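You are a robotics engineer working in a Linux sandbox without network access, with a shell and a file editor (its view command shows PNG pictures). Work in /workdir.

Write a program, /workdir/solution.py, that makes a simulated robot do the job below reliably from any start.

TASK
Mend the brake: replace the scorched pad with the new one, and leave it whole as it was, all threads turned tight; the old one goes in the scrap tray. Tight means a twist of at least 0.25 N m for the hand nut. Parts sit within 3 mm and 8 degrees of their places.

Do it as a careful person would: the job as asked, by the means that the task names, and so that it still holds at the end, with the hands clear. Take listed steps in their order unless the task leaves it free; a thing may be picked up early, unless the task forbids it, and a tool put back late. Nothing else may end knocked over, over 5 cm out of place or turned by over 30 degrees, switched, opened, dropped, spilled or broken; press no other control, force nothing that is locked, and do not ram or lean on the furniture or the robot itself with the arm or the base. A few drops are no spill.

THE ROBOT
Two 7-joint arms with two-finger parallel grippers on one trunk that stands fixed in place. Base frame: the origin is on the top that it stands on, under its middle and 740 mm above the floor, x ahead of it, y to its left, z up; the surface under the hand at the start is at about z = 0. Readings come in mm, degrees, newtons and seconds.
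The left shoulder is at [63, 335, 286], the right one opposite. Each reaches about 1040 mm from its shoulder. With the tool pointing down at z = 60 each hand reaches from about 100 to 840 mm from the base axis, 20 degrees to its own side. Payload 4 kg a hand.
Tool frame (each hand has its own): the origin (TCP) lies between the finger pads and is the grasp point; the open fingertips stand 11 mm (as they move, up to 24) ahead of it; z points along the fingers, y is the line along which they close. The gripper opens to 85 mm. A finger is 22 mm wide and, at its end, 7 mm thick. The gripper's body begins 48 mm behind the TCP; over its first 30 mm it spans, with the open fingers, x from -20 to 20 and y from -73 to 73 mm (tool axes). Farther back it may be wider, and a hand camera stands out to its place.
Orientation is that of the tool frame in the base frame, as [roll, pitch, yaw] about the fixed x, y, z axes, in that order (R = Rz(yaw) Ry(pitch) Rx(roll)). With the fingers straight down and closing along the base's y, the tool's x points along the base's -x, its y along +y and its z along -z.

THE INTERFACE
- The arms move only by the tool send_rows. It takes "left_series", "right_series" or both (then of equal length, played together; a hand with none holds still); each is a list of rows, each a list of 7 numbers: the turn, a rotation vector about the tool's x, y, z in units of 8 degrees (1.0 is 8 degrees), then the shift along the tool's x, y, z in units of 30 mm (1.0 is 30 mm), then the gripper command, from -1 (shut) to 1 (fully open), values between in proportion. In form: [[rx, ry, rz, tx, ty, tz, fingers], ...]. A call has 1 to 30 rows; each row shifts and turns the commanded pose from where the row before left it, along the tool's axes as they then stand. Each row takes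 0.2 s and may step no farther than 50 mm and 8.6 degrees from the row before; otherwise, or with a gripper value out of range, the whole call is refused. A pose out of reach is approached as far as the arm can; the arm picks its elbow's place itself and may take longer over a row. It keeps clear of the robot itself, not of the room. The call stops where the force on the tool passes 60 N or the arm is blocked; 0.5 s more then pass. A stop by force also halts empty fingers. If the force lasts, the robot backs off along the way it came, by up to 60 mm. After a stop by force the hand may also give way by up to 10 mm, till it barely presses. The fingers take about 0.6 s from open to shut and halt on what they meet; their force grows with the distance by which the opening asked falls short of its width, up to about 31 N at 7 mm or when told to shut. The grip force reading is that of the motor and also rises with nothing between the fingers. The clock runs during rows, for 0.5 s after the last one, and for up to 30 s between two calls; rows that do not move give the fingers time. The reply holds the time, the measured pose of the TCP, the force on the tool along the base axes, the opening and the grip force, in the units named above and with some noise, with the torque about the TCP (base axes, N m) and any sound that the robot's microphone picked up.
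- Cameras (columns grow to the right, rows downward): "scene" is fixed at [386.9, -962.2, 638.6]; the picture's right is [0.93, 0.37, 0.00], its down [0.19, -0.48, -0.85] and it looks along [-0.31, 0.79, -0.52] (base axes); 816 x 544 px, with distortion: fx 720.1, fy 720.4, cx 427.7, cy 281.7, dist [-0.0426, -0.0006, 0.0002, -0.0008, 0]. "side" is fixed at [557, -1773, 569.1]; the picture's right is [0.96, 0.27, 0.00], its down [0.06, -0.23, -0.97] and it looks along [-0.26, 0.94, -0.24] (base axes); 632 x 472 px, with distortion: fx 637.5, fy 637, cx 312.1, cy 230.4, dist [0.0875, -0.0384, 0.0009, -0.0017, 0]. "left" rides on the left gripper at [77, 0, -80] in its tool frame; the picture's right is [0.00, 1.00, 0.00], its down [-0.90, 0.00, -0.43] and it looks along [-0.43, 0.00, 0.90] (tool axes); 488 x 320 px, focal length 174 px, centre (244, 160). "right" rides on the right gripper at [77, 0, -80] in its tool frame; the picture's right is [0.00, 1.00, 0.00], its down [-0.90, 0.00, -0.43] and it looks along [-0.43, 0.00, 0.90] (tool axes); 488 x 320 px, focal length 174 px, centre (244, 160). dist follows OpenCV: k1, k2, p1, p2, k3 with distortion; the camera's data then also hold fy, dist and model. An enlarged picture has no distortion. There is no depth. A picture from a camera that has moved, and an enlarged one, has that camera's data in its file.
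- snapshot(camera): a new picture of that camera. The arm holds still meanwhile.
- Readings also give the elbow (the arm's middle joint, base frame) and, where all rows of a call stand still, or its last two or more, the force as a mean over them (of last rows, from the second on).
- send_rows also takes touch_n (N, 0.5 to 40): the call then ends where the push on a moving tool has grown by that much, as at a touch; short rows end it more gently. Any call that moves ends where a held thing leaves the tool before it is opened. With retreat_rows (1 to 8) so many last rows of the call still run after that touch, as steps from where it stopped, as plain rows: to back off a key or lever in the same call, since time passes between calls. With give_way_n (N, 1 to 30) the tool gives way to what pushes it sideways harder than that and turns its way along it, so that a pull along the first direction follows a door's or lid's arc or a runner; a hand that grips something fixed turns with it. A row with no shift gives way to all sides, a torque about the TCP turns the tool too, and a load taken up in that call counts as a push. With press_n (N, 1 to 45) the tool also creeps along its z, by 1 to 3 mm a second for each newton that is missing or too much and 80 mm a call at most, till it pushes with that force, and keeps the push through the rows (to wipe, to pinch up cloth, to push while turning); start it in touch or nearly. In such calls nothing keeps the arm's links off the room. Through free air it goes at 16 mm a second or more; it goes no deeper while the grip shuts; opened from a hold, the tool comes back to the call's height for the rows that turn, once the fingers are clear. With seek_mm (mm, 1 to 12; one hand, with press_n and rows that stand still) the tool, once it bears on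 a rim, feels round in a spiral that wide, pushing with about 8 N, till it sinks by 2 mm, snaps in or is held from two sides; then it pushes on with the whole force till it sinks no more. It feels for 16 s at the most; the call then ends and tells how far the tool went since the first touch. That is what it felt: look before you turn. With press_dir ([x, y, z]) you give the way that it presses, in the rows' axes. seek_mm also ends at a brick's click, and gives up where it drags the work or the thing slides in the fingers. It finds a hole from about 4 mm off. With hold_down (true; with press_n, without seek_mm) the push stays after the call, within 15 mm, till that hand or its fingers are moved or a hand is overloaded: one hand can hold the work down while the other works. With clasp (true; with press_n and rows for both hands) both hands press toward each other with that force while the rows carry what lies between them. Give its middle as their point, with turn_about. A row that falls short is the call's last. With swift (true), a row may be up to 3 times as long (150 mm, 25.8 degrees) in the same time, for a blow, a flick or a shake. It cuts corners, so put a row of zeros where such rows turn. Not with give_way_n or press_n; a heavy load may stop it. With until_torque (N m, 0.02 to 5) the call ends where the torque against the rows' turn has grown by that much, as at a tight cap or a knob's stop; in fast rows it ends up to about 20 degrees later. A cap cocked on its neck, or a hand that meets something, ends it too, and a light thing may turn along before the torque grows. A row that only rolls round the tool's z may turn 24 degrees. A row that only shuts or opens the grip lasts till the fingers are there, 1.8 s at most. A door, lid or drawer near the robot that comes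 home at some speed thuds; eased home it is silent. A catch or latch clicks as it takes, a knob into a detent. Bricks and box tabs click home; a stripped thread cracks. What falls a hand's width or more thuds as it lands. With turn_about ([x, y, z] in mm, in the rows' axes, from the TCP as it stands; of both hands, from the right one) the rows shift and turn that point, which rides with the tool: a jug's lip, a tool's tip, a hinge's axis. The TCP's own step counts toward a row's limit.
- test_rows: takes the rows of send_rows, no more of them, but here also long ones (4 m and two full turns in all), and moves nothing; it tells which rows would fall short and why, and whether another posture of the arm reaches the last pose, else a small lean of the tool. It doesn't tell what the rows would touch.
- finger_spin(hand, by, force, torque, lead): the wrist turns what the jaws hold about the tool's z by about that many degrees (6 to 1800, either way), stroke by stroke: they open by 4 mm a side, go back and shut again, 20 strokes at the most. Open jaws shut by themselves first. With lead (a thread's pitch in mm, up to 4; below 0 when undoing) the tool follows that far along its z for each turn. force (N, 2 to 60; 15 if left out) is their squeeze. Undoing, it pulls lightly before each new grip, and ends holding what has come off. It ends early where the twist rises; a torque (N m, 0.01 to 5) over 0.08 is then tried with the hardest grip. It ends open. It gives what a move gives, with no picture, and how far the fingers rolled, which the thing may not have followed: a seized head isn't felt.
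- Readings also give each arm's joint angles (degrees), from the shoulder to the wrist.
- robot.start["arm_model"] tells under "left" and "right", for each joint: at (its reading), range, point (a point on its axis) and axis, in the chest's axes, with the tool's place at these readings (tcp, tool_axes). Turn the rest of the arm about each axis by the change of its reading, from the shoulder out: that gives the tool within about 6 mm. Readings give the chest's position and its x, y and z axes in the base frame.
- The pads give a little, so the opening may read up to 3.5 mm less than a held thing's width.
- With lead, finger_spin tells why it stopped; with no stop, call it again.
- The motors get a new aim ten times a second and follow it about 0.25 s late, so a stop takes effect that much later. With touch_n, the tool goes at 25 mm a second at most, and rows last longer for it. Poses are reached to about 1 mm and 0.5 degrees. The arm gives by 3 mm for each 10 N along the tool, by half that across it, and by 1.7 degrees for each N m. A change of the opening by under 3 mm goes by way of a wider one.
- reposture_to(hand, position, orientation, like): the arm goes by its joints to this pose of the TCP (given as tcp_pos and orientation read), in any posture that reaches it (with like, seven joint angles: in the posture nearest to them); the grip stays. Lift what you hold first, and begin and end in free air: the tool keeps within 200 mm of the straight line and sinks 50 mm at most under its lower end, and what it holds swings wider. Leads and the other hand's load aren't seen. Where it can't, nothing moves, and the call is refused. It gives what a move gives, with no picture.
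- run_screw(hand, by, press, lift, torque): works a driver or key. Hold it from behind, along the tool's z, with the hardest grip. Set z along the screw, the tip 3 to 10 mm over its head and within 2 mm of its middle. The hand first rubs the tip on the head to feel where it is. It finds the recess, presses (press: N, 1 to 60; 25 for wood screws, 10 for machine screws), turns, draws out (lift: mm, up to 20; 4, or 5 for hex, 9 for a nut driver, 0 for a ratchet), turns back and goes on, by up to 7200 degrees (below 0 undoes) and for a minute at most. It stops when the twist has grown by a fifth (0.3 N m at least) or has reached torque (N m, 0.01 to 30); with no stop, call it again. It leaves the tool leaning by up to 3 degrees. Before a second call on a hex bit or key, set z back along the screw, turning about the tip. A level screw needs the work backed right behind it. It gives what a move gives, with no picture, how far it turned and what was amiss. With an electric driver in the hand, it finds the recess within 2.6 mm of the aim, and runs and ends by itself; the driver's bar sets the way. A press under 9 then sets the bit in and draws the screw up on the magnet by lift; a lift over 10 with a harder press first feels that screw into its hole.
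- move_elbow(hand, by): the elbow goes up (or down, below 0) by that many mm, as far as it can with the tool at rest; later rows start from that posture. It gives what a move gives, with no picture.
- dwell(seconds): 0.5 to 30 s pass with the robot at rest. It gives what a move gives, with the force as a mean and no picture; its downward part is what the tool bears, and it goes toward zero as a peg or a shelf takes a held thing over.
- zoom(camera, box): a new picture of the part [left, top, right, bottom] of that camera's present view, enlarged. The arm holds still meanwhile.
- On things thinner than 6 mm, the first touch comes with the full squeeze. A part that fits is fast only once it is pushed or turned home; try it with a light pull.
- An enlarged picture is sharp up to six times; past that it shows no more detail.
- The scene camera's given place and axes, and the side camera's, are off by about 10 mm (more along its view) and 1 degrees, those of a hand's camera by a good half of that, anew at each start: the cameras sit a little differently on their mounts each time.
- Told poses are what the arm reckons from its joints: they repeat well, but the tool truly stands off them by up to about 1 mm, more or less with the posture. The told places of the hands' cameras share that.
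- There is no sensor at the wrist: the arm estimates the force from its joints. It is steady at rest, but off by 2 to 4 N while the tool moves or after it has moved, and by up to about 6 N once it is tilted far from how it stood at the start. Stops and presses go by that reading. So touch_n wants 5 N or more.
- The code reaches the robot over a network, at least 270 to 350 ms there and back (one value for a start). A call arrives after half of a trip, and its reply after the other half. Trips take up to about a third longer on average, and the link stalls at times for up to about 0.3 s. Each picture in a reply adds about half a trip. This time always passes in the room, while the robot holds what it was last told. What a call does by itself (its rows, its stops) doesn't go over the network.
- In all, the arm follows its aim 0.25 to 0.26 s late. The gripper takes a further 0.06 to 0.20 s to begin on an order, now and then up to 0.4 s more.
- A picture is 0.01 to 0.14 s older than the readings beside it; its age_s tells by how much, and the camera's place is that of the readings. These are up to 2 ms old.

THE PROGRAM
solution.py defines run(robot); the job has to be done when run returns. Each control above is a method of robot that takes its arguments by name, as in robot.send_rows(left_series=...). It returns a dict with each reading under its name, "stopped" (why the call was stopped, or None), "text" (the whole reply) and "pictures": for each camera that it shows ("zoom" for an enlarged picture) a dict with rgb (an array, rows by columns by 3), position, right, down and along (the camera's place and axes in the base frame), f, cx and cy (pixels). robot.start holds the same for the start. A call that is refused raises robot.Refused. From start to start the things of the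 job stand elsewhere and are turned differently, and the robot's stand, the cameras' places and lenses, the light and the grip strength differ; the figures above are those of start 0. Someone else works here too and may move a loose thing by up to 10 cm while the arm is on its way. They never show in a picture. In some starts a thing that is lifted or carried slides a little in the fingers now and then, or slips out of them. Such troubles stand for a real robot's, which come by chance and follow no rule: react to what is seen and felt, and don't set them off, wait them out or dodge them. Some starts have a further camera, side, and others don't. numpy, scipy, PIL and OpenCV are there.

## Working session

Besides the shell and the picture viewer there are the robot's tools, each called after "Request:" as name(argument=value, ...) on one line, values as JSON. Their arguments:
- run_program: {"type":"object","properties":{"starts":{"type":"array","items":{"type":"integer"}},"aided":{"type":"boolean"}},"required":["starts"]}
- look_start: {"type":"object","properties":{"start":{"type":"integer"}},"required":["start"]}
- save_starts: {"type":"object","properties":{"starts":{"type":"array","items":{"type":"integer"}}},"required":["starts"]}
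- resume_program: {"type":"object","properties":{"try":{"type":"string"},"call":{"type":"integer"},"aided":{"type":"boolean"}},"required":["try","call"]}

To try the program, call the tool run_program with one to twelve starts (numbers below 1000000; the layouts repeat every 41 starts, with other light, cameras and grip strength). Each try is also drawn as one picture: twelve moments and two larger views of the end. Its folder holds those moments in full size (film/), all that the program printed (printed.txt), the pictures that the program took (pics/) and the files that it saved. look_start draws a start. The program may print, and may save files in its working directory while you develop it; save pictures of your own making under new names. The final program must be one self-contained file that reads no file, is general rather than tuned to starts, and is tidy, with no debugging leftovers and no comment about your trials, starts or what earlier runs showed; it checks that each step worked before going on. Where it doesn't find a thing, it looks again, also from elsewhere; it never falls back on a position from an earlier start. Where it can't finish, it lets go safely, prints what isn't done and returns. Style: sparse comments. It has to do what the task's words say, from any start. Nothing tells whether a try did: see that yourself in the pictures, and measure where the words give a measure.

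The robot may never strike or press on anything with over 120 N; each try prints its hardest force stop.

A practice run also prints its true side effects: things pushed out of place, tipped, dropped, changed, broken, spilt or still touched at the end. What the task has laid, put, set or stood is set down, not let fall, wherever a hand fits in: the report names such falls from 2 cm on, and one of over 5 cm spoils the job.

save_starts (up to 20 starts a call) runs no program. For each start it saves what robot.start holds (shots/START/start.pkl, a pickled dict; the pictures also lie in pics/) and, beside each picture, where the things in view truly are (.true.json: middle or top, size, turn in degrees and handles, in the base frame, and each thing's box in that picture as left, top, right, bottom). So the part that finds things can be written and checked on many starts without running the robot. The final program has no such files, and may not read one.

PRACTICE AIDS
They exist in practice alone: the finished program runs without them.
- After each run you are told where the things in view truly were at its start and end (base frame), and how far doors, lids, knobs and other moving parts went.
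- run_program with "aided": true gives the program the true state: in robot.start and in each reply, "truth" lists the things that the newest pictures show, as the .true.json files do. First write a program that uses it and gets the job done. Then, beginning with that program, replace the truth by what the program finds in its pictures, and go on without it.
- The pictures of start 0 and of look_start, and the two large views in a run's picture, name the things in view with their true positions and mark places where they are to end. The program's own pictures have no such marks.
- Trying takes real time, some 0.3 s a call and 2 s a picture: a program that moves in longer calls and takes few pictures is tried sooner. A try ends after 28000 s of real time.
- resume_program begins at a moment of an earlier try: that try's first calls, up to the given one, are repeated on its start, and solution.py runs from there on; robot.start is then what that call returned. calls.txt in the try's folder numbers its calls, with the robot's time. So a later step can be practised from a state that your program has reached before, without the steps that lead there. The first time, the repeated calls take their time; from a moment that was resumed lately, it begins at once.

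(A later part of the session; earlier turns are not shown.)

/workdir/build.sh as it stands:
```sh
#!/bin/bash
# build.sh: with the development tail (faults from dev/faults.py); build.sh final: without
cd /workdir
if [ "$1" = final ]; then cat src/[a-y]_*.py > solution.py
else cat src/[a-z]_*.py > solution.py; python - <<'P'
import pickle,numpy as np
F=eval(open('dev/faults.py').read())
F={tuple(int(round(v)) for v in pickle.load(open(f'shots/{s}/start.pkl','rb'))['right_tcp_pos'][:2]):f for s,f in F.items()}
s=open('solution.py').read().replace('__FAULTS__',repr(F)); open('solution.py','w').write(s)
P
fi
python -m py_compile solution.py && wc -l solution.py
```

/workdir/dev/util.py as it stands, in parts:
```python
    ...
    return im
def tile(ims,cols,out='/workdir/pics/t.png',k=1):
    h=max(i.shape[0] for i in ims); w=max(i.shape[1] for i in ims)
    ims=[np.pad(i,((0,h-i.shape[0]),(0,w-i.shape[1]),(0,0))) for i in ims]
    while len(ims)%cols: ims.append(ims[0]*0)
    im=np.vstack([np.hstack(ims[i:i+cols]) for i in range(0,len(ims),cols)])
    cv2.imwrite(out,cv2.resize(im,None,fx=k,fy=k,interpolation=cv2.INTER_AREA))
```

View /workdir/runs/053_start606/film.png

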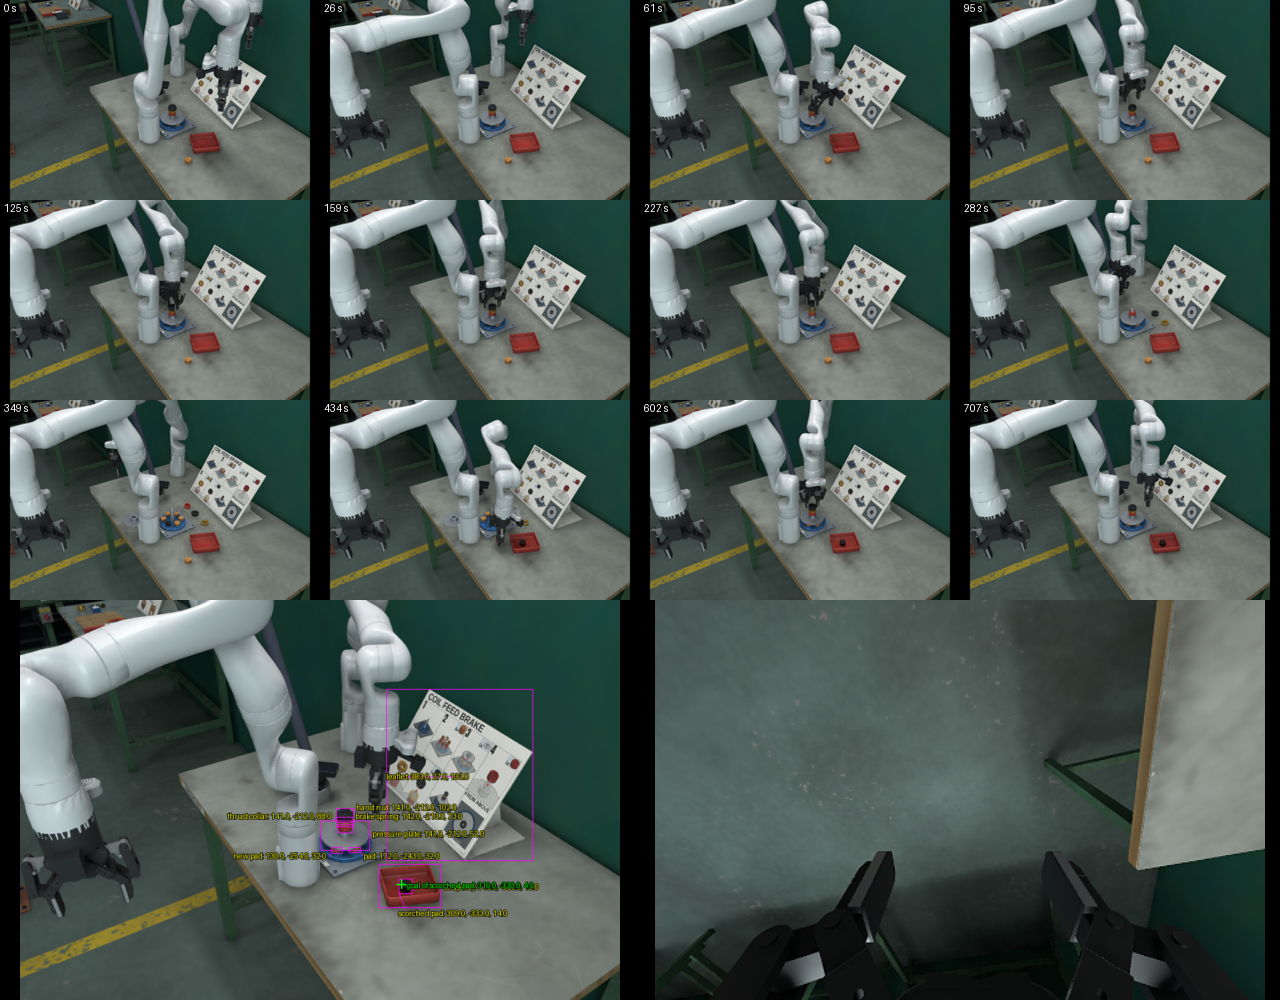

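```bash
cd /workdir && ./build.sh final && cp solution.py dev/final_v3.py && cp -r src src_053 && awk 'length>120' solution.py | wc -l && (python -m pyflakes solution.py 2>/dev/null; true) && grep -n "#" solution.py | cut -c1-150 && grep -n "open(\|pickle\|truth\|import " solution.py && cd dev && timeout 500 python kin.py "[(-90,-50,-150),(-45,-250,50),(-135,350,50)]" 4 | tail -4
```

```text
2025 solution.py
0
33:# ---------------------------------------------------------------- geometry
122:# ---------------------------------------------------------------- the things
128:    half: float         # half its height
129:    barrels: tuple      # (radius, bottom, top) about its middle, from the lowest up
131:    width: float        # between the shut fingers
132:    opening: float      # of the fingers round it
133:    depth: float        # how far the fingertips reach past its middle
134:    seat: float         # height of its middle in the brake
187:# ---------------------------------------------------------------- the hand
226:# ---------------------------------------------------------------- pictures
399:# ---------------------------------------------------------------- matching edges
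512:# ---------------------------------------------------------------- finding things
659:    colours = [part.colour] + ["steel"] * (part.colour == "black")      # black glares from straight above
695:# ---------------------------------------------------------------- the room
764:        self.reach = None       # of the bench from the brake, to its four sides
765:        self.pocket = None      # the middle of the pad that is to be replaced
768:        self.lost = {}          # where each missing part was last known to be
769:        self.reserved = {}      # spots that are kept for a part
770:        self.shunned = []       # spots that have given trouble
798:        if alone:       # there is nothing for it to lean on
877:# ---------------------------------------------------------------- the arms
999:    # ---- moving
1111:    # ---- planning
1137:        # the arm itself gives the other one's base a wider berth
1144:        # where the tool can come in line with the forearm, the wrist may flip over
1303:        # go part of the way and raise the elbow again, or back out of a corner
1346:# ---------------------------------------------------------------- looking
1360:        self.views = []         # wide ones, of the search in hand
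1413:    # ---- the brake, the leaflet, the bench and the tray
1520:    # ---- the loose parts
1569:# ---------------------------------------------------------------- handling
1582:        self.seat_grasps = {part: (0.0, [0.0]) for part in (*STACK, OLD_PAD)}       # heading, leans
1702:        # a leaning part may right itself in the fingers
1713:        if hold.part is NUT and hold.doubtful:      # one view does not tell which way up it is
1745:# ---------------------------------------------------------------- the job
1748:LOOSE = THREAD_START - 1.2      # a nut above this may be off its thread
1754:    # ---- the nut
1893:    # ---- the other parts
6:import re
7:from contextlib import suppress
8:from dataclasses import dataclass
9:from itertools import accumulate, islice
11:import cv2
12:import numpy as np
13:from scipy import ndimage
14:from scipy.optimize import least_squares
15:from scipy.spatial.transform import Rotation
12 of 12
```

Request:
run_program(starts=[701,704,707,710,713,716,719,722,725,728,731,734])

```text
start 701: the program ran to its end; ended at 608 s after 252 calls; force stops 0; side effects: none; picture: runs/054_start701/film.png
truly, at the start (base frame, mm): new pad middle [368.0, -346.0, 10.0], turned 86.0 degrees; pad middle [243.0, -314.0, 32.0], turned -45.0 degrees; pad middle [255.0, -272.0, 32.0], turned -45.0 degrees; pressure plate middle [212.0, -283.0, 52.0], turned -45.0 degrees; brake spring middle [212.0, -283.0, 73.0], turned -45.0 degrees; thrust collar middle [212.0, -283.0, 88.0], turned -45.0 degrees; hand nut middle [212.0, -283.0, 102.0], turned -45.0 degrees; scorched pad middle [201.0, -325.0, 32.0], turned -45.0 degrees; scrap tray top [467.0, -453.0, 4.0], turned -45.0 degrees; leaflet middle [381.0,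 -88.0, 133.0], turned -29.0 degrees; scrap tray middle [467.0, -453.0, 15.0], turned -45.0 degrees
truly, at the end (base frame, mm): new pad middle [201.0, -326.0, 32.0], turned 51.0 degrees; pad middle [243.0, -314.0, 32.0], turned -45.0 degrees; pad middle [255.0, -272.0, 32.0], turned -45.0 degrees; pressure plate middle [212.0, -283.0, 52.0], turned 0.0 degrees; brake spring middle [212.0, -284.0, 73.0], turned -45.0 degrees; thrust collar middle [212.0, -283.0, 88.0], turned -31.0 degrees; hand nut middle [212.0, -283.0, 102.0], turned 5.0 degrees; scorched pad middle [474.0, -456.0, 14.0], turned 21.0 degrees; scrap tray top [467.0, -453.0, 4.0], turned -45.0 degrees; scrap tray middle [467.0, -453.0, 15.0], turned -45.0 degrees; leaflet middle [381.0, -88.0, 133.0], turned -29.0 degrees
The brake is mended.

start 704: the program ran to its end; ended at 574 s after 246 calls; force stops 0; side effects: none; picture: runs/054_start704/film.png
truly, at the start (base frame, mm): new pad middle [363.0, 327.0, 10.0], turned 89.0 degrees; pad middle [223.0, 240.0, 32.0], turned -135.0 degrees; pad middle [255.0, 272.0, 32.0], turned -135.0 degrees; pad middle [243.0, 314.0, 32.0], turned -135.0 degrees; pad middle [201.0, 325.0, 32.0], turned -135.0 degrees; pressure plate middle [212.0, 283.0, 52.0], turned -135.0 degrees; brake spring middle [212.0, 283.0, 73.0], turned -135.0 degrees; thrust collar middle [212.0, 283.0, 88.0], turned -135.0 degrees; hand nut middle [212.0, 283.0, 102.0], turned -135.0 degrees; scrap tray top [131.0, 120.0, 4.0], turned 85.0 degrees; leaflet middle [466.0, 93.0, 133.0], turned -148.0 degrees; scrap tray middle [131.0, 120.0, 15.0], turned 85.0 degrees
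truly, at the end (base frame, mm): new pad middle [170.0, 294.0, 32.0], turned 168.0 degrees; pad middle [254.0, 272.0, 32.0], turned -135.0 degrees; pad middle [243.0, 314.0, 32.0], turned -135.0 degrees; pad middle [200.0, 325.0, 32.0], turned -135.0 degrees; pressure plate middle [212.0, 283.0, 52.0], turned -90.0 degrees; brake spring middle [212.0, 283.0, 73.0], turned -134.0 degrees; thrust collar middle [212.0, 283.0, 88.0], turned -133.0 degrees; hand nut middle [212.0, 283.0, 102.0], turned -108.0 degrees; scorched pad middle [133.0, 118.0, 14.0], turned -154.0 degrees; scrap tray top [131.0, 120.0, 4.0], turned 85.0 degrees; scrap tray middle [131.0, 120.0, 15.0], turned 85.0 degrees; leaflet middle [466.0, 93.0, 133.0], turned -148.0 degrees
Setback: the hand nut is not where it should be.
The brake is mended.

start 707: the program ran to its end; ended at 716 s after 297 calls; force stops 0; side effects: none; picture: runs/054_start707/film.png
truly, at the start (base frame, mm): new pad middle [30.0, -153.0, 10.0], turned 12.0 degrees; pad middle [150.0, -106.0, 32.0], turned -90.0 degrees; pad middle [112.0, -128.0, 32.0], turned -90.0 degrees; pressure plate middle [150.0, -150.0, 52.0], turned -90.0 degrees; brake spring middle [150.0, -150.0, 73.0], turned -90.0 degrees; thrust collar middle [150.0, -150.0, 88.0], turned -90.0 degrees; hand nut middle [150.0, -150.0, 102.0], turned -90.0 degrees; scrap tray top [210.0, -450.0, 4.0], turned -90.0 degrees; leaflet middle [405.0, -279.0, 133.0], turned -86.0 degrees; scrap tray middle [210.0, -450.0, 15.0], turned -90.0 degrees
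truly, at the end (base frame, mm): pad middle [150.0, -194.0, 32.0], turned -90.0 degrees; pad middle [188.0, -172.0, 32.0], turned -90.0 degrees; pad middle [150.0, -106.0, 32.0], turned -90.0 degrees; pad middle [112.0, -128.0, 32.0], turned -90.0 degrees; pressure plate middle [150.0, -150.0, 52.0], turned -85.0 degrees; brake spring middle [150.0, -151.0, 73.0], turned -100.0 degrees; thrust collar middle [150.0, -150.0, 88.0], turned -89.0 degrees; hand nut middle [150.0, -150.0, 102.0], turned -51.0 degrees; scorched pad middle [208.0, -444.0, 14.0], turned -32.0 degrees; scrap tray top [210.0, -450.0, 4.0], turned -90.0 degrees; leaflet middle [405.0, -279.0, 133.0], turned -86.0 degrees; scrap tray middle [210.0, -450.0, 15.0], turned -90.0 degrees
Setback: the pressure plate slipped out of the fingers.
Setback: the thrust collar slipped out of the fingers.
The brake is mended.

start 710: the program ran to its end; ended at 599 s after 256 calls; force stops 0; side effects: none; picture: runs/054_start710/film.png
truly, at the start (base frame, mm): new pad middle [256.0, -526.0, 10.0], turned 86.0 degrees; pad middle [243.0, -314.0, 32.0], turned -45.0 degrees; pad middle [255.0, -272.0, 32.0], turned -45.0 degrees; pressure plate middle [212.0, -283.0, 52.0], turned -45.0 degrees; brake spring middle [212.0, -283.0, 73.0], turned -45.0 degrees; thrust collar middle [212.0, -283.0, 88.0], turned -45.0 degrees; hand nut middle [212.0, -283.0, 102.0], turned -45.0 degrees; scorched pad middle [201.0, -325.0, 32.0], turned -45.0 degrees; scrap tray top [467.0, -453.0, 4.0], turned -45.0 degrees; leaflet middle [389.0, -47.0, 133.0], turned -44.0 degrees; scrap tray middle [467.0, -453.0, 15.0], turned -45.0 degrees
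truly, at the end (base frame, mm): new pad middle [201.0, -326.0, 32.0], turned -83.0 degrees; pad middle [243.0, -314.0, 32.0], turned -45.0 degrees; pad middle [255.0, -272.0, 32.0], turned -45.0 degrees; pressure plate middle [212.0, -283.0, 52.0], turned -18.0 degrees; brake spring middle [212.0, -283.0, 73.0], turned -51.0 degrees; thrust collar middle [212.0, -283.0, 88.0], turned -48.0 degrees; hand nut middle [212.0, -283.0, 102.0], turned 3.0 degrees; scorched pad middle [462.0, -451.0, 14.0], turned 21.0 degrees; scrap tray top [467.0, -453.0, 4.0], turned -45.0 degrees; leaflet middle [389.0, -47.0, 133.0], turned -44.0 degrees; scrap tray middle [467.0, -453.0, 15.0], turned -45.0 degrees
The brake is mended.

start 713: the program ran to its end; ended at 551 s after 238 calls; force stops 0; side effects: none; picture: runs/054_start713/film.png
truly, at the start (base frame, mm): new pad middle [118.0, 23.0, 10.0], turned 167.0 degrees; pad middle [150.0, 106.0, 32.0], turned -90.0 degrees; pad middle [188.0, 172.0, 32.0], turned -90.0 degrees; pad middle [150.0, 194.0, 32.0], turned -90.0 degrees; pressure plate middle [150.0, 150.0, 52.0], turned -90.0 degrees; brake spring middle [150.0, 150.0, 73.0], turned -90.0 degrees; thrust collar middle [150.0, 150.0, 88.0], turned -90.0 degrees; hand nut middle [150.0, 150.0, 102.0], turned -90.0 degrees; scorched pad middle [112.0, 128.0, 32.0], turned -90.0 degrees; scrap tray top [210.0, -150.0, 4.0], turned -90.0 degrees; leaflet middle [499.0, 121.0, 133.0], turned -98.0 degrees; scrap tray middle [210.0, -150.0, 15.0], turned -90.0 degrees
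truly, at the end (base frame, mm): new pad middle [112.0, 128.0, 32.0], turned 156.0 degrees; pad middle [150.0, 106.0, 32.0], turned -90.0 degrees; pad middle [188.0, 128.0, 32.0], turned -90.0 degrees; pad middle [188.0, 172.0, 32.0], turned -90.0 degrees; pad middle [150.0, 194.0, 32.0], turned -90.0 degrees; pressure plate middle [150.0, 150.0, 52.0], turned 0.0 degrees; brake spring middle [150.0, 150.0, 73.0], turned -105.0 degrees; thrust collar middle [150.0, 150.0, 88.0], turned -72.0 degrees; hand nut middle [150.0, 150.0, 102.0], turned -42.0 degrees; scorched pad middle [209.0, -149.0, 14.0], turned -124.0 degrees; scrap tray top [210.0, -150.0, 4.0], turned -90.0 degrees; scrap tray middle [210.0, -150.0, 15.0], turned -90.0 degrees; leaflet middle [499.0, 121.0, 133.0], turned -98.0 degrees
The brake is mended.

start 716: the program ran to its end; ended at 562 s after 238 calls; force stops 0; side effects: none; picture: runs/054_start716/film.png
truly, at the start (base frame, mm): new pad middle [46.0, -190.0, 10.0], turned 178.0 degrees; pad middle [188.0, -28.0, 32.0], turned -90.0 degrees; pad middle [150.0, -6.0, 32.0], turned -90.0 degrees; pad middle [112.0, -28.0, 32.0], turned -90.0 degrees; pressure plate middle [150.0, -50.0, 52.0], turned -90.0 degrees; brake spring middle [150.0, -50.0, 73.0], turned -90.0 degrees; thrust collar middle [150.0, -50.0, 88.0], turned -90.0 degrees; hand nut middle [150.0, -50.0, 102.0], turned -90.0 degrees; scrap tray top [205.0, -235.0, 4.0], turned 10.0 degrees; leaflet middle [466.0, -34.0, 133.0], turned -100.0 degrees; scrap tray middle [205.0, -235.0, 15.0], turned 10.0 degrees
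truly, at the end (base frame, mm): new pad middle [112.0, -72.0, 32.0], turned -171.0 degrees; pad middle [150.0, -94.0, 32.0], turned -90.0 degrees; pad middle [188.0, -28.0, 32.0], turned -90.0 degrees; pad middle [150.0, -6.0, 32.0], turned -90.0 degrees; pad middle [112.0, -28.0, 32.0], turned -90.0 degrees; pressure plate middle [150.0, -50.0, 52.0], turned -108.0 degrees; brake spring middle [151.0, -50.0, 73.0], turned -92.0 degrees; thrust collar middle [150.0, -50.0, 88.0], turned -90.0 degrees; hand nut middle [150.0, -50.0, 102.0], turned -33.0 degrees; scorched pad middle [207.0, -237.0, 14.0], turned -177.0 degrees; scrap tray top [205.0, -235.0, 4.0], turned 10.0 degrees; scrap tray middle [205.0, -235.0, 15.0], turned 10.0 degrees; leaflet middle [466.0, -34.0, 133.0], turned -100.0 degrees
The brake is mended.

start 719: the program ran to its end; ended at 597 s after 254 calls; force stops 0; side effects: none; picture: runs/054_start719/film.png
truly, at the start (base frame, mm): new pad middle [247.0, -542.0, 10.0], turned -160.0 degrees; pad middle [243.0, -314.0, 32.0], turned -45.0 degrees; pad middle [181.0, -252.0, 32.0], turned -45.0 degrees; pad middle [170.0, -294.0, 32.0], turned -45.0 degrees; pressure plate middle [212.0, -283.0, 52.0], turned -45.0 degrees; brake spring middle [212.0, -283.0, 73.0], turned -45.0 degrees; thrust collar middle [212.0, -283.0, 88.0], turned -45.0 degrees; hand nut middle [212.0, -283.0, 102.0], turned -45.0 degrees; scorched pad middle [201.0, -325.0, 32.0], turned -45.0 degrees; scrap tray top [375.0, -381.0, 4.0], turned 8.0 degrees; leaflet middle [456.0, -79.0, 133.0], turned -60.0 degrees; scrap tray middle [375.0, -381.0, 15.0], turned 8.0 degrees
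truly, at the end (base frame, mm): new pad middle [200.0, -326.0, 32.0], turned 1.0 degrees; pad middle [243.0, -314.0, 32.0], turned -45.0 degrees; pad middle [255.0, -272.0, 32.0], turned -45.0 degrees; pad middle [181.0, -252.0, 32.0], turned -45.0 degrees; pad middle [169.0, -294.0, 32.0], turned -45.0 degrees; pressure plate middle [212.0, -283.0, 52.0], turned 42.0 degrees; brake spring middle [213.0, -283.0, 73.0], turned -49.0 degrees; thrust collar middle [212.0, -283.0, 88.0], turned -28.0 degrees; hand nut middle [212.0, -283.0, 102.0], turned 1.0 degrees; scorched pad middle [373.0, -376.0, 14.0], turned -29.0 degrees; scrap tray top [375.0, -381.0, 4.0], turned 8.0 degrees; scrap tray middle [375.0, -381.0, 15.0], turned 8.0 degrees; leaflet middle [456.0, -79.0, 133.0], turned -60.0 degrees
The brake is mended.

start 722: the program ran to its end; ended at 585 s after 256 calls; force stops 0; side effects: none; picture: runs/054_start722/film.png
truly, at the start (base frame, mm): new pad middle [329.0, -215.0, 10.0], turned -62.0 degrees; pad middle [243.0, -314.0, 32.0], turned -45.0 degrees; pad middle [255.0, -271.0, 32.0], turned -45.0 degrees; pressure plate middle [212.0, -283.0, 52.0], turned -45.0 degrees; brake spring middle [212.0, -283.0, 73.0], turned -45.0 degrees; thrust collar middle [212.0, -283.0, 88.0], turned -45.0 degrees; hand nut middle [212.0, -283.0, 102.0], turned -45.0 degrees; scorched pad middle [201.0, -325.0, 32.0], turned -45.0 degrees; scrap tray top [291.0, -560.0, 4.0], turned -64.0 degrees; leaflet middle [363.0, -23.0, 133.0], turned -38.0 degrees; scrap tray middle [291.0, -560.0, 15.0], turned -64.0 degrees
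truly, at the end (base frame, mm): new pad middle [200.0, -326.0, 32.0], turned -111.0 degrees; pad middle [243.0, -314.0, 32.0], turned -45.0 degrees; pad middle [255.0, -272.0, 32.0], turned -45.0 degrees; pressure plate middle [212.0, -283.0, 52.0], turned 73.0 degrees; brake spring middle [213.0, -283.0, 73.0], turned -48.0 degrees; thrust collar middle [212.0, -283.0, 88.0], turned 9.0 degrees; hand nut middle [212.0, -283.0, 102.0], turned -2.0 degrees; scorched pad middle [284.0, -540.0, 14.0], turned -8.0 degrees; scrap tray top [291.0, -560.0, 4.0], turned -64.0 degrees; scrap tray middle [291.0, -560.0, 15.0], turned -64.0 degrees; leaflet middle [363.0, -23.0, 133.0], turned -38.0 degrees
Setback: the thrust collar is not where it should be.
The brake is mended.

start 725: the program ran to its end; ended at 562 s after 235 calls; force stops 0; side effects: none; picture: runs/054_start725/film.png
truly, at the start (base frame, mm): new pad middle [2.0, 123.0, 10.0], turned -84.0 degrees; pad middle [181.0, 252.0, 32.0], turned -135.0 degrees; pad middle [223.0, 240.0, 32.0], turned -135.0 degrees; pad middle [255.0, 272.0, 32.0], turned -135.0 degrees; pad middle [243.0, 314.0, 32.0], turned -135.0 degrees; pad middle [201.0, 325.0, 32.0], turned -135.0 degrees; pressure plate middle [212.0, 283.0, 52.0], turned -135.0 degrees; brake spring middle [212.0, 283.0, 73.0], turned -135.0 degrees; thrust collar middle [212.0, 283.0, 88.0], turned -135.0 degrees; hand nut middle [212.0, 283.0, 102.0], turned -135.0 degrees; scorched pad middle [170.0, 294.0, 32.0], turned -135.0 degrees; scrap tray top [112.0, 151.0, 4.0], turned 47.0 degrees; leaflet middle [488.0, 147.0, 133.0], turned -129.0 degrees; scrap tray middle [112.0, 151.0, 15.0], turned 47.0 degrees
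truly, at the end (base frame, mm): new pad middle [170.0, 294.0, 32.0], turned -139.0 degrees; pad middle [181.0, 252.0, 32.0], turned -137.0 degrees; pad middle [255.0, 272.0, 32.0], turned -135.0 degrees; pad middle [243.0, 314.0, 32.0], turned -135.0 degrees; pad middle [201.0, 325.0, 32.0], turned -135.0 degrees; pressure plate middle [212.0, 283.0, 52.0], turned -90.0 degrees; brake spring middle [213.0, 283.0, 73.0], turned -136.0 degrees; thrust collar middle [212.0, 283.0, 88.0], turned -134.0 degrees; hand nut middle [212.0, 283.0, 102.0], turned -85.0 degrees; scorched pad middle [112.0, 151.0, 14.0], turned -139.0 degrees; scrap tray top [112.0, 151.0, 4.0], turned 47.0 degrees; scrap tray middle [112.0, 151.0, 15.0], turned 47.0 degrees; leaflet middle [488.0, 147.0, 133.0], turned -129.0 degrees
The brake is mended.

start 728: the program ran to its end; ended at 627 s after 263 calls; force stops 0; side effects: none; picture: runs/054_start728/film.png
truly, at the start (base frame, mm): new pad middle [349.0, -559.0, 10.0], turned -152.0 degrees; pad middle [243.0, -314.0, 32.0], turned -45.0 degrees; pad middle [170.0, -294.0, 32.0], turned -45.0 degrees; pressure plate middle [212.0, -283.0, 52.0], turned -45.0 degrees; brake spring middle [212.0, -283.0, 73.0], turned -45.0 degrees; thrust collar middle [212.0, -283.0, 88.0], turned -45.0 degrees; hand nut middle [212.0, -283.0, 102.0], turned -45.0 degrees; scorched pad middle [201.0, -325.0, 32.0], turned -45.0 degrees; scrap tray top [380.0, -376.0, 4.0], turned -100.0 degrees; leaflet middle [396.0, -25.0, 133.0], turned -51.0 degrees; scrap tray middle [380.0, -376.0, 15.0], turned -100.0 degrees
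truly, at the end (base frame, mm): new pad middle [201.0, -326.0, 32.0], turned -171.0 degrees; pad middle [243.0, -314.0, 32.0], turned -45.0 degrees; pad middle [170.0, -294.0, 32.0], turned -45.0 degrees; pressure plate middle [212.0, -283.0, 52.0], turned 42.0 degrees; brake spring middle [213.0, -283.0, 73.0], turned -30.0 degrees; thrust collar middle [212.0, -283.0, 88.0], turned -33.0 degrees; hand nut middle [212.0, -283.0, 102.0], turned 5.0 degrees; scorched pad middle [381.0, -370.0, 14.0], turned 32.0 degrees; scrap tray top [380.0, -376.0, 4.0], turned -100.0 degrees; scrap tray middle [380.0, -376.0, 15.0], turned -100.0 degrees; leaflet middle [396.0, -25.0, 133.0], turned -51.0 degrees
The brake is mended.

start 731: the program ran to its end; ended at 586 s after 252 calls; force stops 0; side effects: none; picture: runs/054_start731/film.png
truly, at the start (base frame, mm): new pad middle [243.0, -441.0, 10.0], turned 118.0 degrees; pad middle [243.0, -314.0, 32.0], turned -45.0 degrees; pressure plate middle [212.0, -283.0, 52.0], turned -45.0 degrees; brake spring middle [212.0, -283.0, 73.0], turned -45.0 degrees; thrust collar middle [212.0, -283.0, 88.0], turned -45.0 degrees; hand nut middle [212.0, -283.0, 102.0], turned -45.0 degrees; scorched pad middle [201.0, -325.0, 32.0], turned -45.0 degrees; scrap tray top [392.0, -442.0, 4.0], turned 102.0 degrees; leaflet middle [402.0, -94.0, 133.0], turned -55.0 degrees; scrap tray middle [392.0, -442.0, 15.0], turned 102.0 degrees
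truly, at the end (base frame, mm): new pad middle [201.0, -326.0, 32.0], turned 87.0 degrees; pad middle [243.0, -314.0, 32.0], turned -45.0 degrees; pressure plate middle [212.0, -283.0, 52.0], turned -18.0 degrees; brake spring middle [213.0, -283.0, 73.0], turned -45.0 degrees; thrust collar middle [212.0, -283.0, 88.0], turned -47.0 degrees; hand nut middle [212.0, -283.0, 102.0], turned 4.0 degrees; scorched pad middle [390.0, -442.0, 14.0], turned -14.0 degrees; scrap tray top [392.0, -442.0, 4.0], turned 102.0 degrees; leaflet middle [402.0, -94.0, 133.0], turned -55.0 degrees; scrap tray middle [392.0, -442.0, 15.0], turned 102.0 degrees
The brake is mended.

start 734: the program ran to its end; ended at 637 s after 289 calls; force stops 0; side effects: none; picture: runs/054_start734/film.png
truly, at the start (base frame, mm): new pad middle [197.0, -452.0, 10.0], turned -92.0 degrees; pad middle [243.0, -314.0, 32.0], turned -45.0 degrees; pressure plate middle [212.0, -283.0, 52.0], turned -45.0 degrees; brake spring middle [212.0, -283.0, 73.0], turned -45.0 degrees; thrust collar middle [212.0, -283.0, 88.0], turned -45.0 degrees; hand nut middle [212.0, -283.0, 102.0], turned -45.0 degrees; scorched pad middle [201.0, -325.0, 32.0], turned -45.0 degrees; scrap tray top [372.0, -393.0, 4.0], turned 129.0 degrees; leaflet middle [406.0, -69.0, 133.0], turned -56.0 degrees; scrap tray middle [372.0, -393.0, 15.0], turned 129.0 degrees
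truly, at the end (base frame, mm): new pad middle [201.0, -326.0, 32.0], turned -126.0 degrees; pad middle [243.0, -314.0, 32.0], turned -45.0 degrees; pad middle [255.0, -272.0, 32.0], turned -45.0 degrees; pressure plate middle [212.0, -283.0, 52.0], turned -43.0 degrees; brake spring middle [213.0, -283.0, 73.0], turned -86.0 degrees; thrust collar middle [212.0, -283.0, 88.0], turned -47.0 degrees; hand nut middle [212.0, -283.0, 102.0], turned 5.0 degrees; scorched pad middle [370.0, -397.0, 14.0], turned -27.0 degrees; scrap tray top [372.0, -393.0, 4.0], turned 129.0 degrees; scrap tray middle [372.0, -393.0, 15.0], turned 129.0 degrees; leaflet middle [406.0, -69.0, 133.0], turned -56.0 degrees
Setback: the new pad slipped out of the fingers.
Setback: the brake spring is not where it should be.
The brake is mended.
```

```bash
cd /workdir && cat > dev/ends.py <<'E'
import sys,glob,cv2,numpy as np
ims=[]
for d in sorted(glob.glob(f'/workdir/runs/{sys.argv[1]}_start*')):
    im=cv2.imread(d+'/film.png')[600:1000,20:620].copy()
    f=sorted(glob.glob(d+'/film/*'))
    cv2.putText(im,d.split('start')[1],(5,25),0,.8,(255,255,255),2); ims.append(im)
while len(ims)%3: ims.append(ims[0]*0)
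cv2.imwrite('/workdir/pics/ends.png',np.vstack([np.hstack(ims[i:i+3]) for i in range(0,len(ims),3)]))
E
python dev/ends.py 054; ls runs/054_start707/pics | tail -40 | tr '\n' ' '; ls runs/054_start707/film; grep -c . runs/054_start707/calls.txt; grep -n "finger_spin" runs/054_start707/calls.txt | cut -c1-250
```

```text
183_zoom.json 183_zoom.png 194_left.json 194_left.png 197_zoom.json 197_zoom.png 201_zoom.json 201_zoom.png 204_zoom.json 204_zoom.png 215_zoom.json 215_zoom.png 218_zoom.json 218_zoom.png 229_zoom.json 229_zoom.png 232_zoom.json 232_zoom.png 243_zoom.json 243_zoom.png 246_zoom.json 246_zoom.png 257_left.json 257_left.png 260_zoom.json 260_zoom.png 263_zoom.json 263_zoom.png 267_zoom.json 267_zoom.png 277_zoom.json 277_zoom.png 280_zoom.json 280_zoom.png 338_zoom.json 338_zoom.png 341_left.json 341_left.png 342_zoom.json 342_zoom.png 00_0s.png
01_21s.png
02_57s.png
03_85s.png
04_136s.png
05_173s.png
06_244s.png
07_305s.png
08_420s.png
09_519s.png
10_679s.png
11_716s.png
297
279:279 640.4 s finger_spin
281:281 659.4 s finger_spin
283:283 668.9 s finger_spin
285:285 679.3 s finger_spin
287:287 689.8 s finger_spin
289:289 704.8 s finger_spin
```

View /workdir/pics/ends.png

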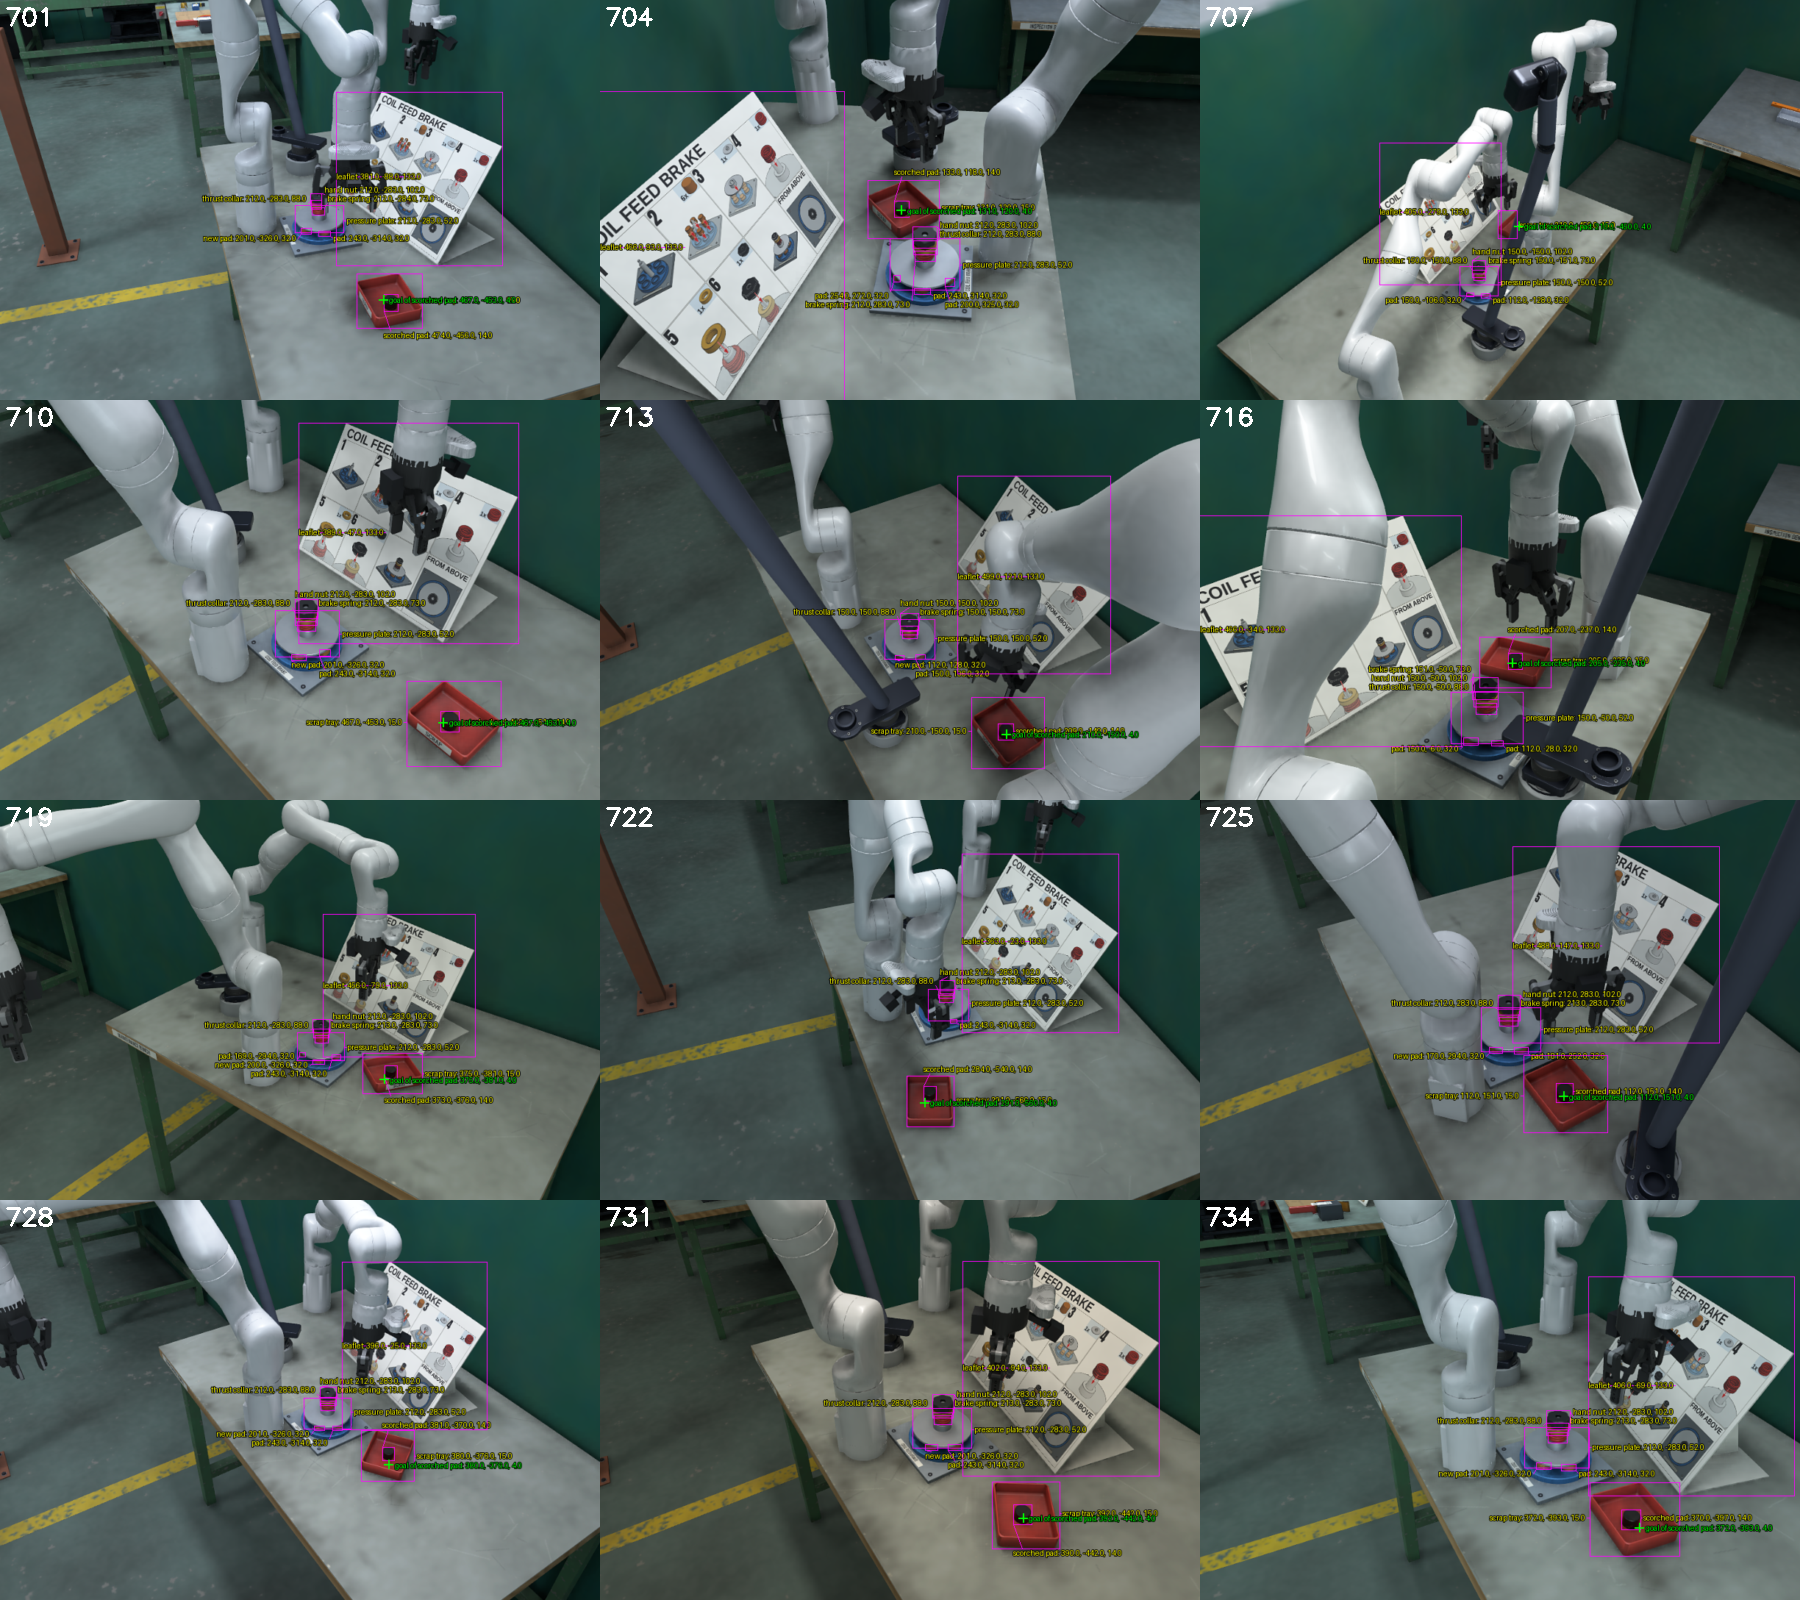

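```bash
cd /workdir && python - <<'E'
import cv2,numpy as np,glob
fs=[f'runs/054_start707/pics/{n}_zoom.png' for n in (201,204,215,218,229,232,338,342)]
ims=[]
for f in fs:
    im=cv2.imread(f); im=cv2.resize(im,(400,int(400*im.shape[0]/im.shape[1]))); im=np.pad(im,((0,max(400-im.shape[0],0)),(0,0),(0,0)))[:400].copy(); cv2.putText(im,f[-12:-9],(5,25),0,.8,(255,255,255),2); ims.append(im)
cv2.imwrite('pics/t.png',np.vstack([np.hstack(ims[:4]),np.hstack(ims[4:])]))
E
```

```text
(no output)
```

View /workdir/pics/t.png

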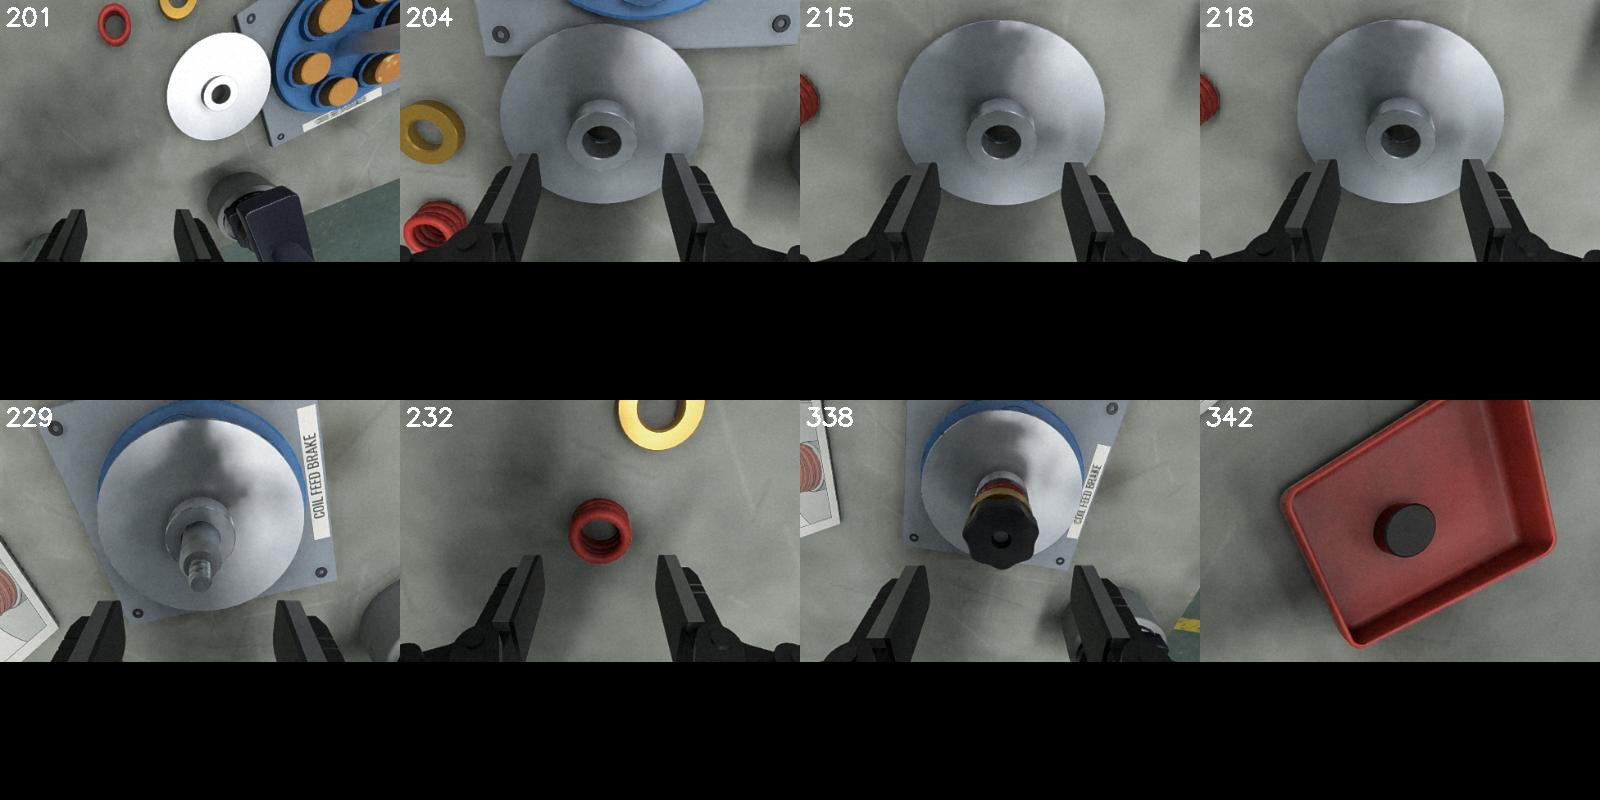

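```bash
cd /workdir && ls runs/054_start707/pics/*.png | xargs -n1 basename | tr '\n' ' ' && python - <<'E'
import cv2,numpy as np,glob
fs=sorted(glob.glob('runs/054_start707/pics/*.png')); fs=[f for f in fs if 140<=int(f.split('/')[-1][:3])<=197]
ims=[]
for f in fs[-12:]:
    im=cv2.resize(cv2.imread(f),(400,262)); cv2.putText(im,f.split('/')[-1][:3],(5,25),0,.8,(255,255,255),2); ims.append(im)
while len(ims)%4: ims.append(ims[0]*0)
cv2.imwrite('pics/t.png',np.vstack([np.hstack(ims[i:i+4]) for i in range(0,len(ims),4)]))
E
```

```text
000_left.png 000_right.png 000_scene.png 000_side.png 003_zoom.png 007_zoom.png 008_left.png 009_right.png 010_scene.png 011_side.png 018_left.png 022_left.png 026_left.png 027_scene.png 028_side.png 032_left.png 036_zoom.png 039_zoom.png 043_zoom.png 048_zoom.png 109_zoom.png 122_zoom.png 134_zoom.png 147_zoom.png 150_zoom.png 159_left.png 164_zoom.png 167_zoom.png 180_zoom.png 183_zoom.png 194_left.png 197_zoom.png 201_zoom.png 204_zoom.png 215_zoom.png 218_zoom.png 229_zoom.png 232_zoom.png 243_zoom.png 246_zoom.png 257_left.png 260_zoom.png 263_zoom.png 267_zoom.png 277_zoom.png 280_zoom.png 338_zoom.png 341_left.png 342_zoom.png 
```

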